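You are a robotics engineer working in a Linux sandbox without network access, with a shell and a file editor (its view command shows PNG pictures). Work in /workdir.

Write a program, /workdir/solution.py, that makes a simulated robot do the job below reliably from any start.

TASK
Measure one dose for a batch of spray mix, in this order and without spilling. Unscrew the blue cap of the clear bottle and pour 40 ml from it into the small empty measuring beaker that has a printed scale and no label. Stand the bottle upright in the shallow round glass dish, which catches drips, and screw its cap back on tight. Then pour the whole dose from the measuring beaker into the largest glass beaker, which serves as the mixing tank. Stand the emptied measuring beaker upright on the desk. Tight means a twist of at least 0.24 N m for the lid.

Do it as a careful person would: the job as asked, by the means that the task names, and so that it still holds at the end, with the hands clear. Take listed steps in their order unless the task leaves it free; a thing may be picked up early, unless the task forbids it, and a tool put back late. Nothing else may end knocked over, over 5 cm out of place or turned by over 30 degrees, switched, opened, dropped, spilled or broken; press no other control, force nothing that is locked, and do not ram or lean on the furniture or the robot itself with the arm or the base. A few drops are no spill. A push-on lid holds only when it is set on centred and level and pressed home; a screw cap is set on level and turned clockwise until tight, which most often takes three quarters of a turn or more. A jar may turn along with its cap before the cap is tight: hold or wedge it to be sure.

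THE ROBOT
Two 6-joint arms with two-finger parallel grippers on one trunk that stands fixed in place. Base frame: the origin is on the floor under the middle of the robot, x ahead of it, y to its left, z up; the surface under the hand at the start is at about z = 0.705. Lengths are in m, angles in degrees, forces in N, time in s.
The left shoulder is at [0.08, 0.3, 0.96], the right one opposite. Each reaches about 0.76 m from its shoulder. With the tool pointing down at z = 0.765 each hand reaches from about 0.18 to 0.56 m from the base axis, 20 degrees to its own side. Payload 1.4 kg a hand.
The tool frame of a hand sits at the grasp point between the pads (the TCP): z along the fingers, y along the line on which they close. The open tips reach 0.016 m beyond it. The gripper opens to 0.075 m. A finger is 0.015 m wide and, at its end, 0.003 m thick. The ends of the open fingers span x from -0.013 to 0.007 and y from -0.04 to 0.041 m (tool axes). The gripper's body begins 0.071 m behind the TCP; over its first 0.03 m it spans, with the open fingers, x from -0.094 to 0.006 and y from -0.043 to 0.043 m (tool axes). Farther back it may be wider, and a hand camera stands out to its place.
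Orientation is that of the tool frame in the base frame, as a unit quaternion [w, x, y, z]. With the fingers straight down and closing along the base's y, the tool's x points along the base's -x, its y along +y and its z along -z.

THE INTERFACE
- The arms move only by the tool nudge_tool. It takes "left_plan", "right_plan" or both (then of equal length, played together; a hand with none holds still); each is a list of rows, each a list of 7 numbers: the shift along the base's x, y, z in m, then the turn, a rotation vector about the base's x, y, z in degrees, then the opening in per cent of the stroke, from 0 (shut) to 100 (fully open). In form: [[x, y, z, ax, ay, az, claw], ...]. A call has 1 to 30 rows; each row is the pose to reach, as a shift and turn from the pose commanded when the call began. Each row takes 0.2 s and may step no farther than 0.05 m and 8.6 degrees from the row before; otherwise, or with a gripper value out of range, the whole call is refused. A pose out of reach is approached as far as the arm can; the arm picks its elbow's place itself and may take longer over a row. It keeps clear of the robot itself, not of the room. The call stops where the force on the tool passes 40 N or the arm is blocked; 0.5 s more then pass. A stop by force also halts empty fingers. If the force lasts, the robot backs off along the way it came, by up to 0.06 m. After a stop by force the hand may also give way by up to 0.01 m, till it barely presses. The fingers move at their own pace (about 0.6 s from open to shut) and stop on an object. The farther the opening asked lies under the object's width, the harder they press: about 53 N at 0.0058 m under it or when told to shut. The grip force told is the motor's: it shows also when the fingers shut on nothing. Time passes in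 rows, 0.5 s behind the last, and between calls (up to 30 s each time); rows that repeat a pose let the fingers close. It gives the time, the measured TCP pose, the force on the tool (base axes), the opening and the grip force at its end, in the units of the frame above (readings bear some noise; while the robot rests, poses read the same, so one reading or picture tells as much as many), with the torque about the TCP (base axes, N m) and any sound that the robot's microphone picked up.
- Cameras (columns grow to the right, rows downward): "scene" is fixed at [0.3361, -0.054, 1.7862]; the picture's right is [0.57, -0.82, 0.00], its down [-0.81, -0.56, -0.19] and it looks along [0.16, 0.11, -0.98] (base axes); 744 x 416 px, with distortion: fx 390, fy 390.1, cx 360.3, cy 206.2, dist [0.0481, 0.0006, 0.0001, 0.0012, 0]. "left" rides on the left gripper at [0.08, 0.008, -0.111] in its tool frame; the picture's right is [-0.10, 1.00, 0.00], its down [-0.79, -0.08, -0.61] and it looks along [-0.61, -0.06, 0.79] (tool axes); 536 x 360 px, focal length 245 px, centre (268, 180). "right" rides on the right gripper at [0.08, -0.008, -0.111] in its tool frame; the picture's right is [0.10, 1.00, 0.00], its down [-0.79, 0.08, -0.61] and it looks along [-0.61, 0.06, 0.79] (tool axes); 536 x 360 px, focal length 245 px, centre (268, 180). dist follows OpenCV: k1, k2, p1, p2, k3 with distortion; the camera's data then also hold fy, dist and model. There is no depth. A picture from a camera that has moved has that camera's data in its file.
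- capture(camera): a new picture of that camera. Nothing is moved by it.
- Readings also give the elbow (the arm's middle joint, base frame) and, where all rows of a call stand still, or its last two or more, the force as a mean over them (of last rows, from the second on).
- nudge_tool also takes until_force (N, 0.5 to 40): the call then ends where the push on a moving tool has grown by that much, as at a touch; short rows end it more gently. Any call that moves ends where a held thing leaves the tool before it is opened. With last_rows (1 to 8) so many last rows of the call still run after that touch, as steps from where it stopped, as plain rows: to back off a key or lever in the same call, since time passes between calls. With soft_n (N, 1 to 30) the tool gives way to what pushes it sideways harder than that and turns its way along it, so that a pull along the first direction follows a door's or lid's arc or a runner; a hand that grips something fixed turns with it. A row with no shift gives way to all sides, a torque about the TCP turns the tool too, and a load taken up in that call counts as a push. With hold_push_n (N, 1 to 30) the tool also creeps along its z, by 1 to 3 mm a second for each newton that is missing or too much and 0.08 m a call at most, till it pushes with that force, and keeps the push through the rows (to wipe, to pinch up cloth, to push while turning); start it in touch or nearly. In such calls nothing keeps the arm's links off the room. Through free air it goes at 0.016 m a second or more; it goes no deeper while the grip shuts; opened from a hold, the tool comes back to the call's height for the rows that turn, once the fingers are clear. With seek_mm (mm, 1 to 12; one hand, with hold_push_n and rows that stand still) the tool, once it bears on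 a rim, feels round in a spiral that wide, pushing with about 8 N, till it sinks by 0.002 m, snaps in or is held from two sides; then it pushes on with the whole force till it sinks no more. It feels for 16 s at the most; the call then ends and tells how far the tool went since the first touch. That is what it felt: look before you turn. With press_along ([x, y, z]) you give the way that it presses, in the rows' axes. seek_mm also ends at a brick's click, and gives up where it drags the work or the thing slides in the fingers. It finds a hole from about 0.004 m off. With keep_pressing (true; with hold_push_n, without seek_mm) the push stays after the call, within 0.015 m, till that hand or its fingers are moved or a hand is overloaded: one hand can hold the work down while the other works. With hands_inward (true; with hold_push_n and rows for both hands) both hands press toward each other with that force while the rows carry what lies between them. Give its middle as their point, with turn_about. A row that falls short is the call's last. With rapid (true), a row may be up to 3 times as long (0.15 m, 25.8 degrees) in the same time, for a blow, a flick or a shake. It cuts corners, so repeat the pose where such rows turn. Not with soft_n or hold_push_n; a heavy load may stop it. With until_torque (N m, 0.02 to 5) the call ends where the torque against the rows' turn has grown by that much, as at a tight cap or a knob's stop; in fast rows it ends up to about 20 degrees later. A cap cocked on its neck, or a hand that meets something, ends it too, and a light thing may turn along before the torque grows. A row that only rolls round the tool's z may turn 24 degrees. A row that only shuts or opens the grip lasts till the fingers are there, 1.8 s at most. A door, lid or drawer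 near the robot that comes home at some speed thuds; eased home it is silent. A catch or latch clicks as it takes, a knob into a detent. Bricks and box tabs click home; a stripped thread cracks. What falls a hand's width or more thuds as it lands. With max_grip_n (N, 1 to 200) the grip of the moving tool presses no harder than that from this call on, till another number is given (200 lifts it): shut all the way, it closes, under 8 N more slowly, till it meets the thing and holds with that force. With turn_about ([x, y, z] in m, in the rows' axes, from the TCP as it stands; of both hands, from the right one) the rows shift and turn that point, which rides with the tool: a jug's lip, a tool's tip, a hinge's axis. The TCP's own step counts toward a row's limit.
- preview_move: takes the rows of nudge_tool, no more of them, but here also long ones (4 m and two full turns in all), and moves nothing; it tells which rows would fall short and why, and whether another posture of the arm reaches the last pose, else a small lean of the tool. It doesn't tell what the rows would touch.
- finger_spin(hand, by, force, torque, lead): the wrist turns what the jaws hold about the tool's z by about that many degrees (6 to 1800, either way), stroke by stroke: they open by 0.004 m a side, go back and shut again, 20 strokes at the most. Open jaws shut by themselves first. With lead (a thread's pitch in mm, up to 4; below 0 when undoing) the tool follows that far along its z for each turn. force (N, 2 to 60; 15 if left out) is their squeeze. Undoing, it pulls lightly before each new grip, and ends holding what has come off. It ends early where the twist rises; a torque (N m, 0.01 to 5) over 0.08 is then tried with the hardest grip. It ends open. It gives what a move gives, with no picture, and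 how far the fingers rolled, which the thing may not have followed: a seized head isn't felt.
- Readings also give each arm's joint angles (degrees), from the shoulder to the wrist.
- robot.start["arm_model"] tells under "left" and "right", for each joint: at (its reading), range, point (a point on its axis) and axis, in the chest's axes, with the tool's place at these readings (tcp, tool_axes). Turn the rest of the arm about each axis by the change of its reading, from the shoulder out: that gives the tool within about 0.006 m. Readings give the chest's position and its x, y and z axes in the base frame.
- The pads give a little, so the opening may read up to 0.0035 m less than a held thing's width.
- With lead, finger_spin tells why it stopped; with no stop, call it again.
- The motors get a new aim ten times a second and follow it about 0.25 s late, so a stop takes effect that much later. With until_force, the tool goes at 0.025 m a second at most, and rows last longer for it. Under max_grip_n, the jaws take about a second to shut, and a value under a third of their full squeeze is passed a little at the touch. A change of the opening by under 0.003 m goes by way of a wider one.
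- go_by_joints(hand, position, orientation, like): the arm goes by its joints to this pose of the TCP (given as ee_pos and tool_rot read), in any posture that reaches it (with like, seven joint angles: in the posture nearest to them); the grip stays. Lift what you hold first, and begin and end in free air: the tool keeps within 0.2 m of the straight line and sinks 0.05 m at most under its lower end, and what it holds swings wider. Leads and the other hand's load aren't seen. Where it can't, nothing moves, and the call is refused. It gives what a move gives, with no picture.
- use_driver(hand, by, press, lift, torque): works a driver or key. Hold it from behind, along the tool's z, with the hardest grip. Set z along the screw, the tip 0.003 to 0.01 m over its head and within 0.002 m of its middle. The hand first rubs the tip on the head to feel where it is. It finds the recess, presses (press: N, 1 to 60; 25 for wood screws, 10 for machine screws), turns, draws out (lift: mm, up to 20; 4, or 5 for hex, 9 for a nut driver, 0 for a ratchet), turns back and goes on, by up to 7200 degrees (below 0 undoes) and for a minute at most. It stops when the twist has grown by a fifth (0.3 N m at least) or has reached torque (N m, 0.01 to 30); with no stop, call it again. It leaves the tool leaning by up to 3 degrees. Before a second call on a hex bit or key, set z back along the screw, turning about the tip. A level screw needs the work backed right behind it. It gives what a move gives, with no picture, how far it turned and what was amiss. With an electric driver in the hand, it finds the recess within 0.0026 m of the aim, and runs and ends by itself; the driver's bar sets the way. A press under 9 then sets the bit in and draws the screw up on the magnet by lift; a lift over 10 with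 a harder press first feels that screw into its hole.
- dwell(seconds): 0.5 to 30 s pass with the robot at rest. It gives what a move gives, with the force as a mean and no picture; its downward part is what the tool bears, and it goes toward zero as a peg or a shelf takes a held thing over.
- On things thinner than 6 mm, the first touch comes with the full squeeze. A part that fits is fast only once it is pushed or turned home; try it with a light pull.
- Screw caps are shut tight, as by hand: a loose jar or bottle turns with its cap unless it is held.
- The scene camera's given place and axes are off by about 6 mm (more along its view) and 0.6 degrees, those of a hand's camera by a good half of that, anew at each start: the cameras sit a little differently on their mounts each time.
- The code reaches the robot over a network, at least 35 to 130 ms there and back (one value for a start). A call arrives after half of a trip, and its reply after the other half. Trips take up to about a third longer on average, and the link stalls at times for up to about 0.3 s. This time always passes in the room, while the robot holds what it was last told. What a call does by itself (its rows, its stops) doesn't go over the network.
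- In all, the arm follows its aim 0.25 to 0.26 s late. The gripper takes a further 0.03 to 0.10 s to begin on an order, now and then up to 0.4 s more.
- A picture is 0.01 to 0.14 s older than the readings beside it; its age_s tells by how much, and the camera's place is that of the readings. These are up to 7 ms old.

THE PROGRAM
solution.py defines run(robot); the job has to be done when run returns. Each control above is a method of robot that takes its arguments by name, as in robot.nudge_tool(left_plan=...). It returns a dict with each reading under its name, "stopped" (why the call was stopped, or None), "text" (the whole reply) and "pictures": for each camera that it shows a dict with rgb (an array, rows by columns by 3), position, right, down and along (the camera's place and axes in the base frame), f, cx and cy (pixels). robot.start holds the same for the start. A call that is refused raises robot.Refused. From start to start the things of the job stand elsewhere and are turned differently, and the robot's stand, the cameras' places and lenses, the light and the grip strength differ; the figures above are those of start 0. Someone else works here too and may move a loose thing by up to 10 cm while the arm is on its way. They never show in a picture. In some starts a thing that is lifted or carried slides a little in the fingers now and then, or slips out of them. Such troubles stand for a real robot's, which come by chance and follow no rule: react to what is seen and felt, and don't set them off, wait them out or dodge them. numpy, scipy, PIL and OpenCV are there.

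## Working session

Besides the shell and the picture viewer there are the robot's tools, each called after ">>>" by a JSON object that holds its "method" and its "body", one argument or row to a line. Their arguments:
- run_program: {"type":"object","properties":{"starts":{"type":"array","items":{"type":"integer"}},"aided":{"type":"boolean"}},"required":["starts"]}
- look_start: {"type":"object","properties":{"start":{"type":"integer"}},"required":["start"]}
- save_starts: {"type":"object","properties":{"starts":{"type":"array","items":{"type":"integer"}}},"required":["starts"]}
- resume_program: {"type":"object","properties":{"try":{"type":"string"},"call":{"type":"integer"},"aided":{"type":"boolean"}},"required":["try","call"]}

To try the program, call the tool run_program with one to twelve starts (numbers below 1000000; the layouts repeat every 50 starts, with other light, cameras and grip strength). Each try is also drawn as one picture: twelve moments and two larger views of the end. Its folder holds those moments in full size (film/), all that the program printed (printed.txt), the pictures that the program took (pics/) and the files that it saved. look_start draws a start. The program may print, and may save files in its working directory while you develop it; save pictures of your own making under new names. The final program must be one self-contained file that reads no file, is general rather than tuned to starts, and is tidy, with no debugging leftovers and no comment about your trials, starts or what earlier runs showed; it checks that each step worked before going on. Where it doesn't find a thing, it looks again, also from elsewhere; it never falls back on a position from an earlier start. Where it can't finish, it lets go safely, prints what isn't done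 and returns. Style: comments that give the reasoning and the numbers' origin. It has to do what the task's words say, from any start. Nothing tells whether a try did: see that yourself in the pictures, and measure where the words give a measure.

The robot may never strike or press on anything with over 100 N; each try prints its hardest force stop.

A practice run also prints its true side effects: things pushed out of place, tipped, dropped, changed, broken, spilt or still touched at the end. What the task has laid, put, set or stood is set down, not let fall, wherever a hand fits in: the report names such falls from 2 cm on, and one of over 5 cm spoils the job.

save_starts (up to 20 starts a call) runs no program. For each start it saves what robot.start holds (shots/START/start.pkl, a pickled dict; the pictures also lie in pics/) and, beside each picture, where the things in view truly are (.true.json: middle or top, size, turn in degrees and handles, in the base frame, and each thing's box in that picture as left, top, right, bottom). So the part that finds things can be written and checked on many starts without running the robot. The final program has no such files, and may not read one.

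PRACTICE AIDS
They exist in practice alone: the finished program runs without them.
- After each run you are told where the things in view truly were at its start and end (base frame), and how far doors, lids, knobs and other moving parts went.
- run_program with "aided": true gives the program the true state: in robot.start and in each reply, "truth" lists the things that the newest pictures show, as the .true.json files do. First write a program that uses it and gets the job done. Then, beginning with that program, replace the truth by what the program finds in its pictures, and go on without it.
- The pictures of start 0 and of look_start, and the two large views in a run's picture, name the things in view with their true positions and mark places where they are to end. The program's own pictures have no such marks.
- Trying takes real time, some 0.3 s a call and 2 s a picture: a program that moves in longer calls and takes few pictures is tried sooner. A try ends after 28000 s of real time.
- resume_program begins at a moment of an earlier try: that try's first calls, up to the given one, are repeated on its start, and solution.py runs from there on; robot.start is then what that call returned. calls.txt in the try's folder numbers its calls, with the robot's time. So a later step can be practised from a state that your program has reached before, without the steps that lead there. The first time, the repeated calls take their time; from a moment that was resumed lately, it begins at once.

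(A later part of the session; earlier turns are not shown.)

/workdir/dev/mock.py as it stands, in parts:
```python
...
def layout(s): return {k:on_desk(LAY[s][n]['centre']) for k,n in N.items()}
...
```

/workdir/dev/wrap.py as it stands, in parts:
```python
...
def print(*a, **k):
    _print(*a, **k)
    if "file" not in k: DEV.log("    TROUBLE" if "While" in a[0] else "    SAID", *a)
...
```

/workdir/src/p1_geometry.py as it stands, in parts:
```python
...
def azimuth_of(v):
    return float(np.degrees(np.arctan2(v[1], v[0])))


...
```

```bash
cd /workdir; cat src/p3_motion.py src/p3b_dose.py
```

```text
# ------------------------------------------------------------------------------------------------ motion

class Trouble(Exception):
    """A step did not work; it may be tried again."""


def blend(a, b, share):
    return a[0] + share * (b[0] - a[0]), from_rotvec(share * rotvec(b[1] @ a[1].T)) @ a[1]


def strides(a, b, step, angle):
    """How many steps of this length or angle lie between two poses."""
    return max(np.linalg.norm(b[0] - a[0]) / step, np.linalg.norm(rotvec(b[1] @ a[1].T)) / angle, 1e-6)


def paced(path, step, angle):
    """One pose for each row along a path; the first and last rows are short, so that nothing sloshes or swings."""
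    marks = np.cumsum([0] + [strides(a, b, step, angle) for a, b in zip(path, path[1:])])
    lengths = np.ones(int(np.ceil(marks[-1])) + (marks[-1] > 2))
    lengths[[0, -1]] = 0.5
    poses = []
    for mark in np.cumsum(lengths) * marks[-1] / lengths.sum():
        k = min(np.searchsorted(marks, mark), len(path) - 1)
        poses.append(blend(path[k - 1], path[k], (mark - marks[k - 1]) / (marks[k] - marks[k - 1])))
    return poses


def raised(pose, height):
    return pose[0] + height * UP, pose[1]


# Each thing as a stack of cylinders (radius, height of the top), and its width where it is gripped.
STACKS = {"bottle": [(0.033, 0.085), (0.025, 0.105), (0.018, 0.137)], "beaker": [(0.028, 0.072)],
          "tank": [(0.048, 0.125)], "dish": [(0.044, 0.014)], "cap": [(0.017, 0.016)]}
WIDTHS = {"bottle": 0.066, "beaker": 0.055, "cap": 0.034}
NOTHING = np.array([[9.0, 9.0, 9.0, 0.0]])  # a ball out of everyone's way


class Held:
    """A thing in the fingers: the middle of its foot and its axis, in the tool frame."""

    def __init__(self, name, pose, foot):
        self.name, self.heading, self.upright = name, azimuth_of(pose[1][:, 2]), pose[1]
        self.foot, self.axis = (foot - pose[0]) @ pose[1], UP @ pose[1]
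        balls, low = [], 0.0
        for radius, top in STACKS[name]:
            for height in np.linspace(low + 0.008, top - 0.008, int((top - low) / 0.025) + 1):
                ring = circle(self.foot + height * self.axis, self.axis, radius - 0.007, 8)
                balls += [(*point, 0.008) for point in ring]
            low = top
        self.balls = np.array(balls)

    def standing(self, foot, heading):
        """The tool pose in which it is upright with its foot there."""
        R = turn(UP, heading - self.heading) @ swing(self.upright @ self.axis, UP) @ self.upright
        return foot - R @ self.foot, R

    def pouring(self, lip, heading, azimuth, tilt, height, radius):
        """The tool pose in which it is tipped toward the azimuth, with the lowest point of its mouth at the lip."""
        p, R = self.standing(-height * UP - radius * toward(azimuth), heading)
        tip = turn(toward(azimuth + 90), tilt)
        return lip + tip @ p, tip @ R


class Arm:
    """One arm. Its soft joints trail their command, so each move is given from where the hand is read to be."""

    def __init__(self, robot, hand, readings):
        self.robot, self.hand, self.readings = robot, hand, readings
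        self.camera = CAMERA_PLACE[hand]
        self.plumb = np.eye(3)  # from the tool's frame as read to the true one, as far as a picture has shown it
        self.claw = 100.0
        self.held = None
        self.aim = self.pose  # the pose that the motors are told

    @property
    def pose(self):
        w, x, y, z = self.readings[self.hand + "_tool_rot"]
        return np.array(self.readings[self.hand + "_ee_pos"]), Rotation.from_quat([x, y, z, w]).as_matrix() @ self.plumb

    @property
    def heading(self):
        return azimuth_of(self.pose[1][:, 2])

    @property
    def opening(self):
        return self.readings[self.hand + "_opening"]

    @property
    def holds_vessel(self):
        return self.held is not None and self.held.name != "cap"

    def held_point(self, height=0.0):
        """Where the point of the held thing's axis at this height over its foot is."""
        p, R = self.pose
        return p + R @ (self.held.foot + height * self.held.axis)

    def view(self, picture):
        p, R = self.pose
        return View(picture, p + R @ self.camera, CAMERA_AXES[self.hand] @ R.T)

    def look(self):
        return self.view(self.robot.capture(camera=self.hand)["pictures"][self.hand])

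    def set_plumb(self, axis, point):
        """Takes an axis that was seen for truly upright; gives where a point seen with it then lies."""
        p, R = self.pose
        fix = swing(axis, UP)
        self.use_plumb(self.plumb @ R.T @ fix @ R)
        return p + fix @ (point - p)

    def use_plumb(self, plumb):
        self.plumb, self.aim = plumb, (self.aim[0], self.aim[1] @ self.plumb.T @ plumb)

    def rows(self, poses, start):
        return [[*map(float, p - start[0]), *map(float, rotvec(R @ start[1].T)), float(self.claw)] for p, R in poses]

    def book(self, reply, start, end):
        """Notes a call's outcome; tells whether it was stopped."""
        before = self.held and self.held_point()
        self.readings.update(reply)
        cut_short = reply["stopped"] or "out of reach" in reply["text"]
        self.aim = self.pose if cut_short else (self.aim[0] + end[0] - start[0], end[1] @ start[1].T @ self.aim[1])
        if self.held and self.opening < WIDTHS[self.held.name] - 0.008:
            # A call runs on for two or three rows before the loss stops it.
            way = before - self.held_point()
            back = min(0.05, np.linalg.norm(way) / 2) if reply["stopped"] else 0.0
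            slipped, self.held = Slipped(self, self.held_point() + back * unit(way)), None
            raise slipped
        return bool(reply["stopped"])

    def play(self, poses, start=None, may_stop=False, **options):
        """One row for each pose, reckoned from where the hand is or from start; tells whether they were stopped."""
        start = start or self.pose
        for first in range(0, len(poses), 30):
            part = poses[first:first + 30]
            reply = self.robot.nudge_tool(**{self.hand + "_plan": self.rows(part, start)}, **options)
            stopped = self.book(reply, start, part[-1])
            if "hold_push_n" in options:
                self.aim = self.pose
            if stopped and not may_stop:
                raise Trouble(f"the {self.hand} arm was stopped: {reply['stopped']}")
            if stopped:
                return True
            start = part[-1]
        return False

    def follow(self, path, step=0.04, angle=8.0, **options):
        """Step and angle are those of a row; the robot allows 0.05 and 8.6."""
        return self.play(paced([self.pose] + path, step, angle), **options)

    def shift(self, by, step=0.015):
        p, R = self.pose
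        self.follow([(p + by, R)], step)

    def press(self, depth, turned=np.eye(3)):
        """Commands the hand slowly downward; gives by how much it stays behind."""
        p, R = self.pose
        self.follow([(p - depth * UP, turned @ R)], 0.004, 2.5)
        return depth - (p[2] - self.pose[0][2])

    def settle(self, pose, within=0.002, tries=3, step=0.02):
        """Goes to a pose, and makes up for what the joints then lack."""
        for _ in range(tries):
            if strides(self.pose, pose, within, 500 * within) < 1:
                break
            self.follow([pose], step, 6.0)

    def wait(self, seconds):
        """The call itself adds half a second."""
        self.play([self.pose] * max(1, round((seconds - 0.5) / 0.2)))

    def relax(self, sag):
        """Commands the pose that the hand is in, so that it neither presses nor springs when it lets go."""
        p, R = self.pose
        self.follow([(p + np.clip(p - self.aim[0], -0.02, 0.02) + sag * UP, R @ self.aim[1].T @ R)], 0.02)
        risen = self.pose[0][2] - p[2]
        if risen > 0.003:
            self.shift(-(risen + 0.002) * UP)

    def open(self, claw=100.0):
        self.held, self.claw = None, claw
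        self.play([self.pose])

    def shut_on(self, name, foot, **options):
        """The pads give, so the opening may read up to 0.0035 less than the thing's width."""
        self.claw = 0.0
        self.play([self.pose], **options)
        if not -0.006 < self.opening - WIDTHS[name] < 0.004:
            width = self.opening
            self.open()
            raise Trouble(f"the {self.hand} hand shut to {width:.3f} m, not on the {name}")
        p, R = self.pose
        self.held = Held(name, (p, R), foot - R[:, 1] * ((foot - p) @ R[:, 1]))  # the fingers centre it

    def lift(self, height):
        """The joints take up their friction and the load before the hand rises, so it needs a second go."""
        self.settle(raised(self.pose, height), 0.006, 2, 0.015)

    def lower_to_touch(self, expected):
        """Lowers the hand to about the expected height, on until it stays behind its command, and eases off."""
        p, R = self.pose
        self.settle((np.r_[p[:2], expected + 0.010], R), 0.003, 2, 0.012)
        behind = 0.0  # friction alone can keep it back by a step, so more is asked for while it is still high
        for _ in range(9):
            z = self.pose[0][2]
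            self.play([(np.r_[p[:2], z - 0.006], R)])
            moved = z - self.pose[0][2]
            behind = behind + 0.006 - moved if moved < 0.003 else 0.0
            if behind > (0.009 if z < expected + 0.008 else 0.02):
                self.shift((behind - 0.004) * UP)
                return
        raise Trouble(f"the {self.held.name} met nothing to stand on")


class Slipped(Trouble):
    """A held thing left the fingers, about at the place near."""

    def __init__(self, arm, near):
        super().__init__(f"the {arm.held.name} slipped out of the {arm.hand} hand")
        self.arm, self.name, self.near = arm, arm.held.name, near


class Desk:
    """What stands where, and how much room a pose of an arm has among it."""
    # Other lab things stand behind those of the job, none of the nearer ones higher than a small beaker.
    CLUTTER_TOP = DESK + 0.075
    # A tall cabinet stands right of the work, 0.3 m beyond the things and at least this far from the robot.
    WALL_Y = -0.62

    def __init__(self, arms):
        self.arms = arms
        self.feet = {}
        self.front, self.back, self.wall = 0.25, 0.55, self.WALL_Y  # the work's bounds; the first look sets them

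    def stack(self, name):
        return np.array([(*self.feet[name][:2], radius, DESK + top) for radius, top in STACKS[name]])

    def posts(self, ignore=()):
        ignore = [*ignore, *(arm.held.name for arm in self.arms.values() if arm.held)]
        return np.vstack([(9.0, 9.0, 0.0, 0.0)] + [self.stack(name) for name in self.feet if name not in ignore])

    @staticmethod
    def balls(arm, pose, opening=None):
        """The arm's balls, or None out of reach, and the way that it has to spare; a joint's degree counts as 4 mm."""
        q = joints_for(arm.hand, *pose)
        if q is None:
            return None, -0.1
        balls = arm_balls(arm.hand, q, *pose, arm.opening if opening is None else opening)
        # A nearly straight arm magnifies its backlash, so what it could still stretch counts too.
        stretch = UPPER_ARM + FOREARM - abs(UPPER_ARM + FOREARM * np.exp(1j * np.radians(q[2] - FOREARM_BEND)))
        return balls, min(0.55 * stretch + 0.003, 0.004 * np.min([q - JOINT_LOW, JOINT_HIGH - q]))

    def other_arm(self, arm, poses=None):
        other = self.arms["left" if arm.hand == "right" else "right"]
        parts = [self.balls(other, pose)[0] for pose in poses or [other.pose]]
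        parts += [placed(other.held.balls, *pose) for pose in poses or [other.pose] if other.held]
        return np.vstack([part for part in parts if part is not None] + [NOTHING])

    def room(self, arm, poses, posts, other, opening=None, held=None, load_posts=None):
        """The least gap at any of the poses."""
        return min(self.gaps(arm, poses, posts, other, opening, held, load_posts))

    def gaps(self, arm, poses, posts, other, opening=None, held=None, load_posts=None):
        held = held or arm.held
        for pose in poses:
            balls, spare = self.balls(arm, pose, opening)
            if spare < 0:
                yield -0.1
                return
            x, y, z, r = balls.T
            gaps = [spare, gap_to_posts(balls, posts), gap_to_balls(balls, other),
                    (z - r).min() - DESK + 0.012,  # the desk's height is known better than any place on it
                    (y - r).min() - self.wall,
                    (np.maximum(self.back - x, z - self.CLUTTER_TOP) - r).min() + 0.01,
                    (np.max([x - 0.11, np.abs(y) - 0.42, z - 0.96], axis=0) - r).min()]  # the trunk and shoulders
            if held:
                load = placed(held.balls, *pose)
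                gaps += [gap_to_posts(load, posts if load_posts is None else load_posts), gap_to_balls(load, other)]
            yield min(gaps)

    def route(self, arm, goal):
        """The roomiest of the direct way and of detours over and around things. A vessel is kept upright."""
        start, posts, other = arm.pose, self.posts(), self.other_arm(arm)

        def leg(a, b):
            shares = np.linspace(0, 1, int(strides(a, b, 0.025, 12.0)) + 2)[1:]
            ends = [joints_for(arm.hand, *pose) for pose in (a, b)]
            if arm.holds_vessel or ends[0] is None or ends[1] is None:
                return [blend(a, b, share) for share in shares]
            return [pose_for(arm.hand, ends[0] + share * (ends[1] - ends[0])) for share in shares]

        def path(stops):
            return [pose for a, b in zip([start] + stops, stops + [goal]) for pose in leg(a, b)]
        tight = [(end[0], 0.03 - max(self.room(arm, [end], posts, other), -0.01)) for end in (start, goal)]

        def room(stops):
            # Next to an end that is itself close to something, no more room can be asked for than it has.
            poses = path(stops)
            return min(gap + max(0.0, *(lack - 0.4 * np.linalg.norm(pose[0] - end) for end, lack in tight))
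                       for pose, gap in zip(poses, self.gaps(arm, poses, posts, other)))
        middle, options = blend(start, goal, 0.5), [(0.0, [])]
        climb = 0.12 if arm.holds_vessel else 0.02  # a vessel that slips lands on its foot only from low down
        for up in (0.04, 0.08, 0.13, 0.18):
            top = max(start[0][2], goal[0][2]) + up - 0.04
            options += [(0.002 + climb * up, [raised(middle, up)]),
                        (0.003 + climb * up, [raised(end, top - end[0][2]) for end in (start, goal)])]
        for azimuth, by, up in itertools.product(range(0, 360, 60), (0.07, 0.14), (0.0, 0.08)):
            aside = middle[0] + by * toward(azimuth) + up * UP, middle[1]
            options.append((0.003 + 0.03 * by + (climb + 0.01) * up, [aside]))
        stops = roomiest(options, room, least=0.008)
        if stops is None:
            raise Trouble(f"the {arm.hand} hand has no clear way")
        return path(stops)

    def travel(self, arm, goal):
        """An open vessel goes at half the pace."""
        arm.follow(self.route(arm, goal), 0.025 if arm.holds_vessel else 0.045, 8.0)


# -------------------------------------------------------------------------------------------------- dose

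DOSE = 40.0


def bottle_tipped(held, rim, heading, azimuth, tilt):
    """The lip comes in and down as the bottle tips, to 16 mm over the rim.

    As the stream leaps, it stays 8 mm short of the rim's middle. The bottle's foot stays clear of the desk.
    """
    foot_clear = DESK + 0.04 + MOUTH_HEIGHT * np.cos(np.radians(tilt)) + 0.02 * np.sin(np.radians(tilt))
    z = max(rim[2] + 0.016 + 0.001 * max(0.0, 76 - tilt), foot_clear)
    lip = np.r_[rim[:2], z] - (0.008 + 0.064 * max(0.0, 1 - tilt / 72)) * toward(azimuth)
    return held.pouring(lip, heading, azimuth, tilt, MOUTH_HEIGHT, MOUTH_RADIUS)


def head(portion):
    """How many ml must stand over the lip for a portion to run out in two seconds, by a weir's law."""
    return 3.2 * portion ** 0.74


class Pour:
    """The bottle over the measuring beaker, watched by the left hand's camera, which stays where it is."""
    ML_PER_DEGREE = 8.0  # what comes to stand over the lip while the bottle lies about level
    DRY_TILT = 76.0  # the bottle is half full, so it gives nothing until it is nearly level
    WET_TILT = 90.0  # where it waits after a tilt that must have given something, whatever the readings' error

    def __init__(self, left, right, heading, azimuth, rim, seen, volume):
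        self.left, self.right, self.heading, self.azimuth = left, right, heading, azimuth
        self.rim = rim  # where the right arm has it
        self.seen = seen  # where the left camera has it, and its axis
        self.offset = None  # of the bottle's ring, from the right arm's readings to the left camera
        self.tilt, self.volume = 0.0, volume

    def pose(self, tilt):
        return bottle_tipped(self.right.held, self.rim, self.heading, self.azimuth, tilt)

    def tip_to(self, tilt, seconds=0.0):
        """The turn is reckoned from the last command, and the mouth's place is put right only while nothing flows,
        so that a tilt asked for twice is the same twice."""
        right, start = self.right, self.pose(self.tilt)
        lack = start[0] + start[1] @ (right.held.foot + MOUTH_HEIGHT * right.held.axis) - right.held_point(MOUTH_HEIGHT)
        if tilt <= max(self.tilt, self.DRY_TILT) and np.linalg.norm(lack) > 0.002:
            start = start[0] - lack, start[1]
        path = [self.pose(t) for t in np.linspace(self.tilt, tilt, int(abs(tilt - self.tilt) / 8) + 2)[1:]]
        poses, self.tilt = paced([start] + path, 0.02, 6.0), tilt
        right.play(poses + poses[-1:] * max(0, round((seconds - 0.5) / 0.2) - len(poses)), start)

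    def watch(self):
        """The camera sees ring and rim together, which tells where the rim is for the right arm."""
        view, right = self.left.look(), self.right
        rim, axis = self.seen
        score, foot, axis = Lines(view).refine("beaker", rim - Gauge.RIM_HEIGHT * axis, axis)
        if score < 0.25:
            raise Trouble("the measuring beaker is no longer where it was")
        gauge = Gauge(view, foot + Gauge.RIM_HEIGHT * axis, axis)
        self.seen = gauge.rim, gauge.axis
        ring = right.held_point(RING_HEIGHT)
        near = ring + (gauge.rim - self.rim if self.offset is None else self.offset)
        seen, _ = fit_ring(view, near, 0.035, right.pose[1] @ right.held.axis)
        if seen is not None:
            rim = ring + swing(gauge.axis, UP) @ (gauge.rim - seen)
            self.rim = rim if self.offset is None else (rim + self.rim) / 2
            self.offset = seen - ring
        return gauge, seen is not None

    def aim(self):
        """Tips the bottle to short of pouring, and on the way brings its mouth over the beaker by sight."""
        self.tip_to(35)
        self.right.settle(self.pose(35), 0.004, 2)
        for tilt in (58, 66, self.DRY_TILT - 6):
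            self.tip_to(tilt, 1.0)
            gauge, aimed = self.watch()
        if not aimed:
            raise Trouble("the left hand's camera does not find the bottle's neck over the beaker")
        return gauge

    def read(self, gauge):
        """Notes the volume and gives by how much it has grown. The first 6 ml do not cover the beaker's floor."""
        reading = gauge.volume()
        if reading is None and self.volume > 0:
            self.tip_to(self.tilt, 2.0)
            reading = self.watch()[0].volume()
        if reading is None and (self.volume > 0 or self.tilt > self.WET_TILT):
            raise Trouble("the liquid's surface does not show")
        before, self.volume = self.volume, reading or 0.0
        return max(0.0, self.volume - before)

    def meter(self):
        """Pours in portions, as only a calm surface can be read; each portion tells how far to tip for the next."""
        self.read(self.aim())
        portion, tilt = 0.0, self.DRY_TILT
        while self.volume < DOSE - 1.5:  # a portion comes out up to 3 ml larger than meant
            wanted = min(14.0, 0.7 * (DOSE - self.volume) + 0.3)  # a gentle stream, and never all that is lacking
            tilt += np.clip((portion + head(wanted) - head(portion)) / self.ML_PER_DEGREE, -1.5, 2.0)
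            if tilt > 108:
                raise Trouble("the bottle gives no more")
            self.tip_to(tilt, 2.0)
            self.tip_to(tilt - 7, 3.0)  # far enough back to stop the stream
            portion = self.read(self.watch()[0])
```

```bash
cd /workdir; cat dev/sc.py; cat dev/synth.py; cat dev/g3.py; grep -n "0.31\|def from_above" -A0 src/p2_vision.py
```

```text
import sys,pickle,time
for _f in ('p1_geometry','p2_vision','p3_motion','p3b_dose','p4_job'): exec(compile(open('/workdir/src/%s.py'%_f).read(),_f,'exec'))
S=pickle.load(open('/workdir/dev/scenes.pk','rb'))
_s=Lines.search;LAST={}
def search(self,name,places,reach):
    o=_s(self,name,places,reach);LAST[name.split()[0]]=o;return o
Lines.search=search
for name,pic,T in S:
    j=Job.__new__(Job);j.capped=True;j.feet={};v=View(pic);t=time.time();j.desk=Desk({});j.desk.front=front_edge(v);out=['fr %.0f'%(1000*(j.desk.front-T['beaker'][0]+.15))]
    for k in ('bottle','dish','tank','beaker'):
        try:
            j.find_from_above(v,k);e=apart(j.feet[k],T[k])*1000
            sc='' if k=='bottle' else ' %.2f/%.2f'%(max([s for s,f,a in LAST[k] if apart(f,T[k])<.035]+[0]),max(s for s,f,a in LAST[k] if apart(f,T[k])>.05))
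            out.append('%s %.0f%s%s'%(k[:2],e,sc,' BAD' if e>30 else ''))
        except Trouble: out.append(k+' NONE')
    if 'v' in sys.argv or any('BAD' in o or 'NONE' in o for o in out) or abs(float(out[0][3:]))>20: print(name[-12:],*out,'%.1fs'%(time.time()-t),sep=' | ')
import sys
args=sys.argv[1:]; sys.argv=sys.argv[:1]
from mock import *
import mock
def stretch(q): return -1 if q is None else 1000*(UPPER_ARM+FOREARM-abs(UPPER_ARM+FOREARM*np.exp(1j*np.radians(q[2]-FOREARM_BEND))))
def synth(seed):
    g=np.random.default_rng(seed)
    while True:
        b=np.array([g.choice([.4,.45,.45,.5]),g.choice([-.07,-.02,-.02,.03]),DESK])
        def at(x,y): return b+[g.uniform(*x),g.uniform(*y),0]
        T=dict(beaker=b,dish=at((-.06,.13),(-.36,-.08)),tank=at((-.1,.1),(.06,.32 if seed<1000 else .14)),bottle=at((-.125,.09),(-.34,-.08)))
        if apart(T['dish'],T['bottle'])>.10 and apart(T['dish'],b)>.095 and apart(T['bottle'],b)>.088 and apart(T['tank'],b)>.094 and apart(T['dish'],arm_base('right'))<.585 and apart(T['tank'],arm_base('left'))<.54: return T
if __name__=='__main__':
  for s in range(int(args[0]),int(args[1])):
    T=layout(s) if s<20 else synth(s)
    a,b=one(T); st=mock.M.job.station
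    x='' if not st else 'off%.0f sw%.0f str%.0f'%(st[1]-bearing('right',st[0]),st[2]-bearing('left',st[0]),stretch(joints_for('left',st[0]+.132*UP,tool_frame(st[2],45))))
    low=[w for w in b.split() if ':' in w and int(w.split(':')[1])<13]
    if s<20 or low or 'While' in a or 'RIGHT' in a: print(s,x,a[:100].replace('dv0.17','').replace('39.9 ml.',''),*low,*(['%s(%.0f,%.0f)'%(k[:2],*(1000*v[:2])) for k,v in T.items()] if s>=20 else []),flush=True)
import sys
a=sys.argv[1:];sys.argv=['x']
from synth import *
class Stop(BaseException): pass
def probe(self):
    left,right,desk=self.left,self.right,self.desk
    foot=on_desk(self.feet['beaker']);rim,posts,beside=foot+Gauge.RIM_HEIGHT*UP,desk.posts(),desk.posts(ignore=['beaker'])
    wanted=np.vstack([circle(rim,UP,0.032,6),circle(foot,UP,0.028,6),rim+0.055*UP]);out=[]
    for az,el,d,sl,lean in itertools.product(range(0,270,10),(22,29,36,44,52),(0.14,0.17,0.2,0.24,.28),(-60,-45,-30,-15,0,15,30,45,60),(10,25,40,55,70)):
        camera=foot+0.025*UP+d*turn(toward(az-90),el)@toward(az);R=tool_frame(az+180+sl,lean);pose=camera-R@left.camera,R
        if not in_plain_view('left',*pose,wanted): continue
        sight=np.vstack([camera+np.linspace(0.1,0.8,6)[:,None]*(end-camera) for end in (foot,rim)])
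        g2=gap_to_posts(np.c_[sight,np.full(12,.015)],beside)+.02
        if g2<.008: continue
        g=desk.room(left,[pose],posts,NOTHING)
        if g>.008: out.append((az,el,d,sl,lean,round(1000*g),round(1000*g2)))
    P.append(out);raise Stop
Job.plan_pour=probe
for s in a:
    P=[]
    try: one(synth(int(s)))
    except Stop: pass
    o=P[0];print(s,len(o))
    for az in sorted({x[0] for x in o}):
        L=sorted([x for x in o if x[0]==az],key=lambda x:-min(x[5],x[6],25)+.4*abs(x[1]-36)+100*(x[2]-.17));print('   ',len(L),L[:3])
149:FROM_ABOVE = {"beaker": {"beaker": 0.22}, "tank": {"tank": 0.31}, "bottle": {"open bottle": 0.42},
--
279:    def from_above(self, name, places):
```

```bash
cd /workdir; sed -n 120,310p src/p2_vision.py; cd dev; (time python sc.py v) > /tmp/sc_v.txt 2>&1; grep -c . /tmp/sc_v.txt; grep "NONE\|BAD" /tmp/sc_v.txt | cut -c1-150
```

```text
    beside_fingers = (v < -50) | (np.abs(u) > 55 + 0.85 * (v + 32))
    return bool(np.all((np.abs(u) < 240) & (np.abs(v) < 155) & beside_fingers))


# The bottle's neck bears a thin blue ring, by which it is aimed at. Heights are from the bottle's foot.
RING_RADIUS, RING_OUTSIDE, RING_HEIGHT = 0.0152, 0.0168, 0.1165
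MOUTH_RADIUS, MOUTH_HEIGHT = 0.013, 0.133
CAP_RADIUS = 0.017
CAP_TIGHT, CAP_LOOSE = 0.0115, 0.0155  # the cap's middle over the ring, screwed home and just resting
# The profile of the tight cap and the ring under it: radii, and heights from the cap's middle.
CAP_WITH_RING = [(0.016, 0.008), (CAP_RADIUS, 0.007), (CAP_RADIUS, -0.008), (0.0165, -0.0125)]

# Clear glass shows only as lines: a beaker's rim is bluer than what lies behind it, the edges of the dish
# are dark (from close by, the inner one is a faint band), and a wall or a liquid's surface is a step to
# darker. The sizes are those of the glassware as these lines show it: circles as (radius, height, look),
# the wall as (radius, from, to), and the foot's radius.
BLUE_LINE, DARK_LINE, DARK_BAND, STEP = range(4)
OUTLINES = {
    "beaker": dict(circles=[(0.0260, 0.0705, BLUE_LINE)], wall=(0.0250, 0.008, 0.062), foot=0.0232),
    "beaker with dose": dict(circles=[(0.0260, 0.0705, BLUE_LINE), (0.0234, 0.0235, STEP)],
                             wall=(0.0250, 0.008, 0.062), foot=0.0232),
    "tank": dict(circles=[(0.0465, 0.1240, BLUE_LINE)], wall=(0.0450, 0.008, 0.115), foot=0.0442),
    "dish": dict(circles=[(0.0355, 0.0020, DARK_BAND), (0.0432, 0.0135, DARK_LINE)]),
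    "dish from above": dict(circles=[(0.0355, 0.0020, DARK_LINE)]),
    "dish mirroring a lamp": dict(circles=[(0.0355, 0.0020, DARK_LINE), (0.0432, 0.0135, DARK_LINE)]),
    "bottle": dict(circles=[(0.0330, 0.072, STEP), (0.0312, 0.039, STEP)]),
    "open bottle": dict(circles=[(RING_RADIUS, RING_HEIGHT, BLUE_LINE), (0.0330, 0.072, STEP)]),
}
# The outlines that the scene camera goes by, each with a score a little over what chance matches reach.
FROM_ABOVE = {"beaker": {"beaker": 0.22}, "tank": {"tank": 0.31}, "bottle": {"open bottle": 0.42},
              "dish": {"dish from above": 0.42, "dish mirroring a lamp": 0.26}}


def outline(view, name, foot, axis=UP):
    """Pixels, outward normals and looks of the lines that a glass thing shows to this camera."""
    shape = OUTLINES[name]
    to_camera = view.position - foot
    front = to_camera - (to_camera @ axis) * axis
    span = np.linalg.norm(front)
    front, side = unit(front), np.cross(axis, unit(front))
    parts = []

    def add(angles, radius, heights, look, upright=False):
        out = np.cos(angles)[:, None] * front + np.sin(angles)[:, None] * side
        points = foot + radius * out + np.multiply.outer(heights + 0 * angles, axis)
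        parts.append((points, axis + 0 * out if upright else np.cross(axis, out), out, np.full(len(angles), look)))
    for radius, height, look in shape["circles"]:
        add(np.linspace(0, 2 * np.pi, 56, endpoint=False), radius, height, look)
    if "wall" in shape and span > 1.5 * shape["wall"][0]:
        radius, low, high = shape["wall"]
        count = int(np.clip(40 * span / np.linalg.norm(to_camera), 2, 20))  # the steeper the view, the shorter
        for sign in (-1, 1):
            add(np.full(count, sign * np.arccos(radius / span)), radius, np.linspace(low, high, count), STEP, True)
        add(np.linspace(-1.1, 1.1, 22), shape["foot"], 0.0008, STEP)
    points, tangents, outs, looks = (np.concatenate(part) for part in zip(*parts))
    px = view.pixels(points)
    along = view.pixels(points + 1e-4 * tangents) - px
    normal = np.c_[along[:, 1], -along[:, 0]] / (np.linalg.norm(along, axis=1, keepdims=True) + 1e-12)
    normal *= np.where(((view.pixels(points + 1e-4 * outs) - px) * normal).sum(1) < 0, -1, 1)[:, None]
    return px, normal, looks


def tint(rgb):
    """How blue each pixel is, whatever its brightness."""
    log = np.log(rgb + 12)
    return log[..., 2] - 0.5 * (log[..., 0] + log[..., 1])


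class Lines:
    """Finds glassware by how strongly a picture shows each of its lines, from -1 to 1."""
    PAD = 140

    def __init__(self, view, hidden=False):
        self.shown = np.ones(view.rgb.shape[:2], np.float32) * np.logical_not(hidden)

        def slope(image, dx, dy):
            return cv2.Sobel(image, cv2.CV_32F, dx, dy, ksize=1 if 2 in (dx, dy) else 3) * self.shown

        def bend(image):
            return [slope(image, 2, 0), slope(image, 1, 1) / 4, slope(image, 0, 2)]
        # Logarithms make it independent of the light; each divisor is the contrast of a faint line of its kind.
        red, blue = (cv2.GaussianBlur(np.log(view.rgb[..., k] + 12), (0, 0), 0.9) for k in (0, 2))
        bluish = cv2.GaussianBlur(tint(view.rgb), (0, 0), 1.1)
        self.fields = {BLUE_LINE: bend(-bluish / 0.008), DARK_LINE: bend(blue / 0.06),
                       DARK_BAND: bend(cv2.GaussianBlur(blue, (0, 0), 1.3) / 0.01),
                       STEP: [slope(red, 1, 0) / 0.16, slope(red, 0, 1) / 0.16]}
        self.view, self.maps = view, {}

    @staticmethod
    def response(look, field, nx, ny):
        """Contrast across the expected line counts, contrast along it speaks for something else."""
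        if look == STEP:
            across, along = field[0] * nx + field[1] * ny, field[0] * ny - field[1] * nx
        else:
            across = field[0] * nx * nx + 2 * field[1] * nx * ny + field[2] * ny * ny
            along = field[0] + field[2] - across
        return across / (1 + np.abs(across) + np.abs(along) * (2 if look in (BLUE_LINE, STEP) else 4))

    def score(self, name, foot, axis=UP):
        px, normal, looks = outline(self.view, name, foot, axis)
        total = 0.0
        for look in np.unique(looks):
            field = [sample(image, px[looks == look]) for image in self.fields[look]]
            total += self.response(look, field, *normal[looks == look].T).sum()
        return total / max(sample(self.shown, px).sum(), 0.6 * len(px))  # a part may be out of sight, but not most

    def best_shift(self, name, foot, reach):
        """The best score as the outline is shifted by up to reach pixels, and the foot and axis that go with it."""
        view = self.view
        px, normal, looks = outline(view, name, foot)
        height, width = view.rgb.shape[:2]
        total = np.zeros((2 * reach + 1,) * 2, np.float32)
        ways = np.round(np.arctan2(normal[:, 1], normal[:, 0]) * 8 / np.pi).astype(int) % np.where(looks == STEP, 16, 8)
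        for (u, v), way, look in zip(np.round(px).astype(int).tolist(), ways.tolist(), looks.tolist()):
            if -reach < u < width + reach and -reach < v < height + reach:
                if (way, look) not in self.maps:
                    nx, ny = toward(22.5 * way)[:2].astype(np.float32)
                    self.maps[way, look] = np.pad(self.response(look, self.fields[look], nx, ny), self.PAD)
                u, v = u + self.PAD - reach, v + self.PAD - reach
                total += self.maps[way, look][v:v + 2 * reach + 1, u:u + 2 * reach + 1]
        v, u = np.unravel_index(total.argmax(), total.shape)
        # A shift in the picture is a turn about the camera, which leans the thing as well.
        rim = foot + UP * OUTLINES[name]["circles"][0][1]
        about = swing(rim - view.position, view.ray(view.pixels(rim) + [u - reach, v - reach]))
        return total[v, u] / len(px), view.position + about @ (foot - view.position), about @ UP

    def search(self, name, places, reach):
        """Scores, feet and axes within reach pixels of the places, the best first."""
        return sorted((self.best_shift(name, foot, reach) for foot in places), key=lambda fit: -fit[0])

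    def refine(self, name, foot, axis):
        """Score, foot and axis of the best fit nearby. The dish is too low to show its axis."""
        height = OUTLINES[name]["circles"][0][1]
        rim, lean = foot + height * axis, np.degrees([-axis[1], axis[0]])
        sight = rim - self.view.position
        across = unit(np.cross(sight, [0.3, 0.2, 0.93]))
        # Each unknown moves the outline by about a pixel.
        basis = np.array([across, np.cross(unit(sight), across), sight / 0.05]) / self.view.scale(rim)

        def pose(v):
            axis = leaning(lean + 2 * v[3:] if len(v) > 3 else lean)
            return rim + v[:3] @ basis - height * axis, axis
        v = np.zeros(3 if name == "dish" else 5)
        for step in (1.5, 0.6):
            options = dict(initial_simplex=np.vstack([v, v + step * np.eye(len(v))]), xatol=0.05, fatol=5e-4)
            v = minimize(lambda w: 0.0012 * (w[3:] ** 2).sum() - self.score(name, *pose(w)), v,
                         method="Nelder-Mead", options=options).x
        return (self.score(name, *pose(v)), *pose(v))

    def find(self, name, near, radius):
        """The best fit within the radius, for a hand's camera: it may look 10 degrees (45 pixels) off its reading."""
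        places = [near + [x, y, 0] for x, y in grid(radius + 0.015, 0.015) if np.hypot(x, y) < radius + 0.02]
        fits = []
        for _, foot, axis in self.search(name, places, 45):
            if len(fits) < 8 and all(np.linalg.norm(foot - other) > 0.003 or angle_between(axis, lean) > 3
                                     for other, lean in fits):
                fits.append((foot, axis))
        return max((self.refine(name, *fit) for fit in fits), key=lambda fit: fit[0])

    def from_above(self, name, places):
        """The feet of all that the scene camera takes for the thing within 25 mm of the places, the best first."""
        view, feet = self.view, []
        reach = int(np.ceil(0.025 * view.scale(np.array([0.45, 0.0, DESK]))))
        for shape, least in FROM_ABOVE[name].items():
            height = OUTLINES[shape]["circles"][0][1]
            feet += [view.at_height(view.pixels(foot + height * axis), DESK + height) - height * UP
                     for score, foot, axis in self.search(shape, places, reach) if score > least]
        return feet

    def bottle_axis(self, neck):
        """The direction from the bottle's foot to its neck, which shows how far the camera's reading leans."""
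        def value(angles):
            axis = leaning(angles)
            return self.score("bottle", neck - RING_HEIGHT * axis, axis) - 0.0003 * (angles @ angles)
        angles = np.zeros(2)
        for reach, step in ((7, 1.0), (0.75, 0.25)):
            angles = max(angles + grid(reach, step), key=value)
        return leaning(angles)


def front_edge(view):
    """Where the desk's pale top gives way to the brown floor and the dark robot, in the scene camera's picture."""
    xs = np.arange(0.15, 0.45, 0.005)
    strip = np.stack(np.broadcast_arrays(xs[:, None], np.linspace(-0.25, 0.15, 41), DESK), -1)
    pale = np.median(sample(view.rgb[..., 2], view.pixels(strip)), axis=1)
    return xs[1 + np.argmax(pale[2:] - pale[:-2])]


def blueness(rgb):
    """Over 0.25 for the cap's blue in any light, and about zero for desk, glass and robot."""
    return (rgb[..., 2] - np.maximum(rgb[..., 0], rgb[..., 1])) / (rgb[..., 2] + 25.0)
87
s1 | fr -10 | bo 14 | dish NONE | ta 9 0.46/0.19 | be 14 0.40/0.31 | 0.6s
s6 | fr -10 | bo 14 | dish NONE | ta 15 0.37/0.24 | be 14 0.38/0.36 | 0.5s
s7 | fr -5 | bo 7 | di 6 0.38/0.13 | tank NONE | be 5 0.47/0.24 | 0.6s
s9 | fr 5 | bottle NONE | di 9 0.35/0.16 | ta 6 0.49/0.20 | be 9 0.49/0.37 | 0.5s
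s13 | fr 10 | bo 27 | di 20 0.33/0.20 | tank NONE | be 19 0.42/0.31 | 0.5s
s17 | fr 10 | bo 16 | di 13 0.39/0.18 | tank NONE | be 11 0.46/0.29 | 0.5s
s151 | fr 15 | bo 16 | dish NONE | ta 17 0.45/0.19 | be 16 0.40/0.23 | 0.6s
s155 | fr 0 | bo 5 | di 3 0.39/0.21 | tank NONE | be 3 0.45/0.22 | 0.4s
s156 | fr 10 | bo 8 | dish NONE | ta 6 0.49/0.21 | be 8 0.35/0.23 | 0.5s
s157 | fr 0 | bo 3 | di 3 0.35/0.12 | tank NONE | be 1 0.48/0.28 | 0.6s
s159 | fr -15 | bo 31 BAD | di 30 0.37/0.22 BAD | ta 24 0.53/0.20 | be 26 0.47/0.23 | 0.5s
s162 | fr 0 | bottle NONE | di 13 0.30/0.15 | tank NONE | be 14 0.37/0.24 | 0.4s
s167 | fr -10 | bo 14 | di 15 0.35/0.14 | tank NONE | be 15 0.46/0.30 | 0.4s
```

```bash
cd /workdir/dev; grep -v "^s" /tmp/sc_v.txt | grep -o "ta [0-9]* [0-9.]*/[0-9.]*" | awk '{split($3,a,"/"); print a[1], a[2]}' | sort -n | awk 'NR<=4{print "low true",$0} {if($2>m)m=$2} END{print NR, "max chance", m}'; grep  "^s" /tmp/sc_v.txt | grep -o "ta [0-9]* [0-9.]*/[0-9.]*" | awk '{split($3,a,"/"); print a[1], a[2]}' | sort -n | awk 'NR<=4{print "low true",$0} {if($2>m)m=$2} END{print NR, "max chance", m}'; cat mock.py | head -120
```

```text
low true 0.34 0.18
low true 0.36 0.19
low true 0.37 0.21
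low true 0.39 0.16
44 max chance 0.31
low true 0.34 0.20
low true 0.36 0.22
low true 0.37 0.24
low true 0.39 0.24
33 max chance 0.32
"""Kinematic mock: checks planning and flow for all layouts, with perfect vision."""
import sys,pickle,time,traceback
import numpy as np
for _f in ('p1_geometry','p2_vision','p3_motion','p3b_dose','p4_job'): exec(compile(open('/workdir/src/%s.py'%_f).read(),_f,'exec'))
N=dict(beaker="one hundred millilitre beaker", dish="petri dish", tank="large beaker",bottle="working methanol bottle")
LAY=pickle.load(open('/workdir/dev/lay.pk','rb'))
class Mock:
    class Refused(Exception): pass
    def __init__(s,T):
        s.T={k:v.copy() for k,v in T.items()};s.t=0;s.calls=0;s.pics=0;s.minspare=99;s.vol=0;s.low={}
        s.cmd={h:(np.array([.4,-.3*sd,.885]),tool_frame(0,0)) for h,sd in SIDE.items()};s.at=dict(s.cmd);s.op={h:.075 for h in SIDE};s.hold={h:None for h in SIDE}
        s.twist=0;s.capfree=False;s.start=s.reply();s.start['pictures']={h:None for h in SIDE}
    def reply(s,stopped=None):
        r=dict(stopped=stopped,time=s.t,text='')
        for h in SIDE:
            x,y,z,w=Rotation.from_matrix(s.at[h][1]).as_quat();r[h+'_ee_pos']=list(s.at[h][0]);r[h+'_tool_rot']=[w,x,y,z];r[h+'_opening']=s.op[h]
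        return r
    def capture(s,camera): s.pics+=1;return {'pictures':{camera:None}}
    def ring(s):
        if s.hold['right']: p,R=s.at['right'];return p+R@(s.hold['right'][1]+RING_HEIGHT*s.hold['right'][2])
        return s.T['bottle']+RING_HEIGHT*UP
    def nudge_tool(s,**kw):
        s.calls+=1;stop=None
        for h in SIDE:
            rows=kw.get(h+'_plan')
            if not rows: continue
            assert len(rows)<=30;p0,R0=prev=s.cmd[h]
            for r in rows:
                pose=(p0+r[:3],from_rotvec(r[3:6])@R0)
                assert strides(prev,pose,.05,8.6)<=1,('row too long',r)
                q=joints_for(h,*pose);sp=-99 if q is None else np.min([q-JOINT_LOW,JOINT_HIGH-q]);s.minspare=min(s.minspare,sp)
                if h=='left' and s.hold[h] and s.hold[h][0]=='cap' and not s.capfree:
                    s.twist+=rotvec(pose[1]@prev[1].T)[2]
                    if s.twist<0 and 'until_torque' in kw: s.twist=0;stop='torque';pose=prev;break
                prev=pose;s.t+=.2
            s.cmd[h]=prev;p,R=prev;p=p.copy()
            if h=='left' and s.capfree and s.job.in_dish and (s.ring()+CAP_LOOSE*UP-p-R@s.hold[h][1])[2]>0: p=p+(s.ring()+CAP_LOOSE*UP-p-R@s.hold[h][1]);s.cmd[h]=(p,R);s.capfree=False
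            elif s.hold[h] and s.hold[h][0]=='cap' and s.twist>290 and rows[-1][2]>.02: s.capfree=True
            if s.hold[h] and s.hold[h][0]!='cap':
                f=p+R@s.hold[h][1];fl=DESK+(.004 if apart(f,s.T['dish'])<.012 or s.job.in_dish and s.hold[h][0]=='bottle' else 0);p[2]+=max(0,fl-f[2]);s.T[s.hold[h][0]]=p+R@s.hold[h][1]
                if s.job.in_dish and s.hold[h][0]=='bottle': s.T['dish']=on_desk(f)
            s.at[h]=(p,R);c=rows[-1][6]
            if c>0: s.hold[h]=None;s.op[h]=.075*c/100
            elif not s.hold[h]:
                s.t+=.8
                n='bottle' if h=='right' and apart(p,s.T['bottle'])<.02 else 'cap' if apart(p,s.T['bottle'])<.02 else 'beaker'
                s.op[h]=WIDTHS[n]-.002;s.hold[h]=(n,(s.T.get(n,s.ring()+CAP_LOOSE*UP)-p)@R,UP@R)
            if h=='right' and s.hold[h] and s.hold[h][0]=='bottle': D=max(1e-6,8*(angle_between(R@s.hold[h][2],UP)-86.5)-s.vol);s.vol+=D-(D**-.5+.12)**-2
        s.t+=.5
        return s.reply(stop)
M=None
class FV:
    def __init__(s,pic,position=None,axes=None): s.position=position
    def behind(s,*a): return False
class FL:
    def __init__(s,v,h=None): pass
    def bottle_axis(s,n): return UP
    def find(s,name,near,r): name=name.split()[0]; return (.6 if apart(near,M.T[name])<r+.01 else 0),M.T[name].copy(),UP
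    def refine(s,name,f,a): return (.6 if apart(f,M.T[name])<.01 else 0),M.T[name].copy(),UP
class FG(Gauge):
    faintness=0.1
    def __init__(s,v,rim,axis): s.rim,s.axis=rim,axis
    def volume(s): return M.vol if M.vol>8 and not M.job.beaker_home else None
View,Lines,Gauge=FV,FL,FG
camera_place=lambda h,p: CAMERA_PLACE[h]
fit_cap=lambda v,near,r: M.ring()+CAP_TIGHT*UP
fit_ring=lambda v,near,r,axis=UP,cap=None: (M.ring(),axis)
cap_from_side=lambda v,near,r,ax=UP: M.at['left'][0]+M.at['left'][1]@M.hold['left'][1] if M.hold['left'] else M.ring()+CAP_LOOSE*UP
def survey(self):
    for arm in (self.left,self.right): arm.follow([self.aside(arm)])
    self.feet.update({k:v.copy() for k,v in M.T0.items()});places=np.array(list(self.feet.values()))
    self.desk.back=max(M.T0['beaker'][0]+.15,places[:,0].max()+.075);self.desk.wall=min(Desk.WALL_Y,places[:,1].min()-.28);self.desk.front=M.T0['beaker'][0]-.15
Job.survey=survey
def ffa(self,view,name,near=None): self.feet[name]=M.T[name].copy()
Job.find_from_above=ffa;Job.sightings=lambda s,v,name,near=None: [] if near is None else [M.T[name].copy()]
_init=Job.__init__
def init(self,r): _init(self,r);r.job=self
Job.__init__=init
_roomiest=roomiest;LOG=[]
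def roomiest(options,room,**kw):
    t=time.time();o=_roomiest(options,room,**kw);who=sys._getframe(1).f_code.co_qualname.replace('Job.','').replace('.<locals>','').replace('Desk.','')
    LOG.append((who,None if o is None else room(o),time.time()-t,o));return o
def one(T0,T=None,verbose=False):
    global M
    M=Mock(T or T0);M.T0=T0;LOG.clear();import io,contextlib;out=io.StringIO();t=time.time()
    with contextlib.redirect_stdout(out):
        try: run(M)
        except Exception: print(traceback.format_exc()[-700:])
    worst={}
    for w,r,dt,o in LOG:
        if r is not None and not w.endswith('.room'): worst[w]=min(worst.get(w,1),r)
    st=M.job.station
    txt=out.getvalue().replace('The job is done.','').replace('The measuring beaker holds ','').replace('\n',' ')
    dv=[o for w,r,dt,o in LOG if w=='stand_in_dish.plan' and o is not None and not np.isscalar(o)]
    if dv: txt+=' dv%.2f'%apart(dv[0][0],T0['dish'])
    if M.job.beaker_arm.hand=='right': txt+=' RIGHT'
    return txt,'t%.0f c%d p%d cpu%.0f spare%.0f'%(M.t,M.calls,M.pics,time.time()-t,M.minspare)+(' W(%.2f,%.2f) drag%.2f'%(*st[0][:2],apart(st[0],T0['dish'])) if st else '')+' '+' '.join('%s:%.0f'%(w,r*1000) for w,r in worst.items() if r<.02)
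def layout(s): return {k:on_desk(LAY[s][n]['centre']) for k,n in N.items()}
if __name__=='__main__':
    for s in map(int,sys.argv[1:]) if sys.argv[1:] else range(20): print(s,*one(layout(s)),flush=True)
```

```bash
cd /workdir/dev; cat > h1.py <<'E'
import sys
sys.argv=['x']
from synth import *
import re,glob,json
for s in range(20):
    T=layout(s);d=T['tank']-T['beaker'];print(s,'be',(1000*T['beaker'][:2]).round(),'tank d%.0f az%.0f'%(1000*np.hypot(*d[:2]),azimuth_of(d)),(1000*d[:2]).round())
E
python h1.py; ls ../runs/023_start31; cat ../runs/023_start31/printed.txt; sed -n 1,60p u.py
```

```text
0 be [450. -20.] tank d204 az119 [-98. 179.]
1 be [400. -70.] tank d317 az84 [ 34. 315.]
2 be [450. -20.] tank d127 az127 [-77. 101.]
3 be [450. -20.] tank d249 az99 [-39. 246.]
4 be [450. -20.] tank d215 az90 [  0. 215.]
5 be [500. -20.] tank d284 az84 [ 29. 283.]
6 be [450. -20.] tank d225 az111 [-82. 209.]
7 be [450. -20.] tank d319 az79 [ 62. 313.]
8 be [400.  30.] tank d215 az103 [-47. 210.]
9 be [500. -70.] tank d140 az128 [-86. 111.]
10 be [450. -20.] tank d230 az110 [-78. 216.]
11 be [450. -70.] tank d255 az95 [-21. 254.]
12 be [500. -20.] tank d285 az87 [ 15. 285.]
13 be [450. -20.] tank d241 az94 [-15. 241.]
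14 be [400. -70.] tank d250 az107 [-75. 239.]
15 be [450. -70.] tank d300 az93 [-15. 300.]
16 be [500.  30.] tank d172 az69 [ 61. 161.]
17 be [450.  30.] tank d307 az82 [ 44. 304.]
18 be [450. -70.] tank d257 az109 [-82. 244.]
19 be [450. -20.] tank d309 az85 [ 25. 308.]
calls.txt
film
film.png
log.txt
pics
printed.txt
rec.pkl
solution.py
views.pkl
The measuring beaker holds 39.7 ml.
While trying to pour the dose into the tank: the left hand has no room at the beaker
While trying to pour the dose into the tank: the left hand has no room at the beaker
While trying to pour the dose into the tank: the left hand has no room at the beaker
While trying to pour the dose into the tank: the left hand has no room at the beaker
While trying to pour the dose into the tank: the left hand has no room at the beaker
Not done: pour the dose into the tank; stand the measuring beaker on the desk.
import sys,pickle,glob,time
for _f in ('p1_geometry','p2_vision'): exec(compile(open('/workdir/src/%s.py'%_f).read(),_f,'exec'))
np.set_printoptions(precision=1,suppress=True,linewidth=200)
N=dict(beaker="one hundred millilitre beaker", dish="petri dish", tank="large beaker",bottle="working methanol bottle",cap="lid")
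def tp(d,h):
    w,x,y,z=d[h+'_tool_rot'];return np.array(d[h+'_ee_pos']),Rotation.from_quat([x,y,z,w]).as_matrix()
def load(f,mount=None):
    if not f.endswith('.pkl'): f=glob.glob(f+'*.pkl')[0]
    d=pickle.load(open(f,'rb'));cam=list(d['pictures'])[0]
    if cam=='scene': return View(d['pictures'][cam]),d
    p,R=tp(d,cam);return View(d['pictures'][cam],p+R@(mount or d['mount'])[cam],CAMERA_AXES[cam]@R.T),d
def true(d,k): return np.array(d['T'][N[k]]['centre'])
def look_at(v,c,size=(240,330),scale=0.00033):
    a=unit(c-v.position);r=unit(np.cross(a,UP));u=np.cross(r,a)
    X,Y=np.meshgrid(np.arange(size[0])-size[0]/2,size[1]/2-np.arange(size[1]))
    px=v.pixels(c+scale*(X[...,None]*r+Y[...,None]*u)).astype(np.float32)
    return cv2.remap(v.rgb,px[...,0],px[...,1],cv2.INTER_CUBIC).clip(0,255).astype(np.uint8)[...,::-1].copy()
def sheet(ims,cols):
    while len(ims)%cols: ims.append(ims[0]*0)
    cv2.imwrite('/workdir/pics/z.png',np.vstack([np.hstack(ims[i:i+cols]) for i in range(0,len(ims),cols)]))
class Run:
    def __init__(s,name):
        f=open('/workdir/runs/%s/rec.pkl'%name,'rb');s.start=pickle.load(f);s.calls=[None];s.V={};s.name=name
        try:
            while True: s.calls.append(pickle.load(f))
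        except (EOFError,pickle.UnpicklingError): pass
        try:
            f=open('/workdir/runs/%s/views.pkl'%name,'rb')
            while True: k,*r=pickle.load(f);s.V[k]=r
        except (EOFError,FileNotFoundError): pass
        s.log={int(l.split()[0]):l for l in open('/workdir/runs/%s/log.txt'%name) if l[0].isdigit()}
    def pics(s,*words): return [k for k,l in s.log.items() if 'PIC' in l and all(w in l for w in words)]
    def view(s,k):
        pic=list(s.calls[k][2]['pictures'].values())[0]
        return View(pic,*s.V[k][:2]) if k in s.V else View(pic)
    def true(s,k,name):
        for j in range(k,0,-1):
            for t in s.calls[j][2].get('truth') or []:
                if t['name']==N[name]: return np.array(t['centre'])
    def raw(s,k,scale=1.0):
        im=s.view(k).rgb.astype(np.uint8)[...,::-1]
        im=cv2.resize(im[::-1,::-1] if k in s.V else im,None,fx=scale,fy=scale,interpolation=cv2.INTER_AREA)
        return tag(im,k)
def tag(im,t):
    im=im.copy();cv2.putText(im,str(t),(3,12),0,0.45,(0,255,255),1);return im
def crop(v,c,half=70,z=3,img=None,pts=()):
    u,w=np.round(v.pixels(c)).astype(int)
    im=np.pad(v.rgb if img is None else img,((200,200),(200,200),(0,0)))[w+200-half:w+200+half,u+200-half:u+200+half]
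    im=cv2.resize(im.clip(0,255).astype(np.uint8)[...,::-1],None,fx=z,fy=z,interpolation=cv2.INTER_CUBIC)
    for p,col in pts:
        for x,y in p: cv2.circle(im,(int((x-u+half+.5)*z),int((y-w+half+.5)*z)),1,col,-1)
    return im[::-1,::-1].copy()
def grey(a,k): return np.dstack([128+k*(a-np.median(a))]*3)
```

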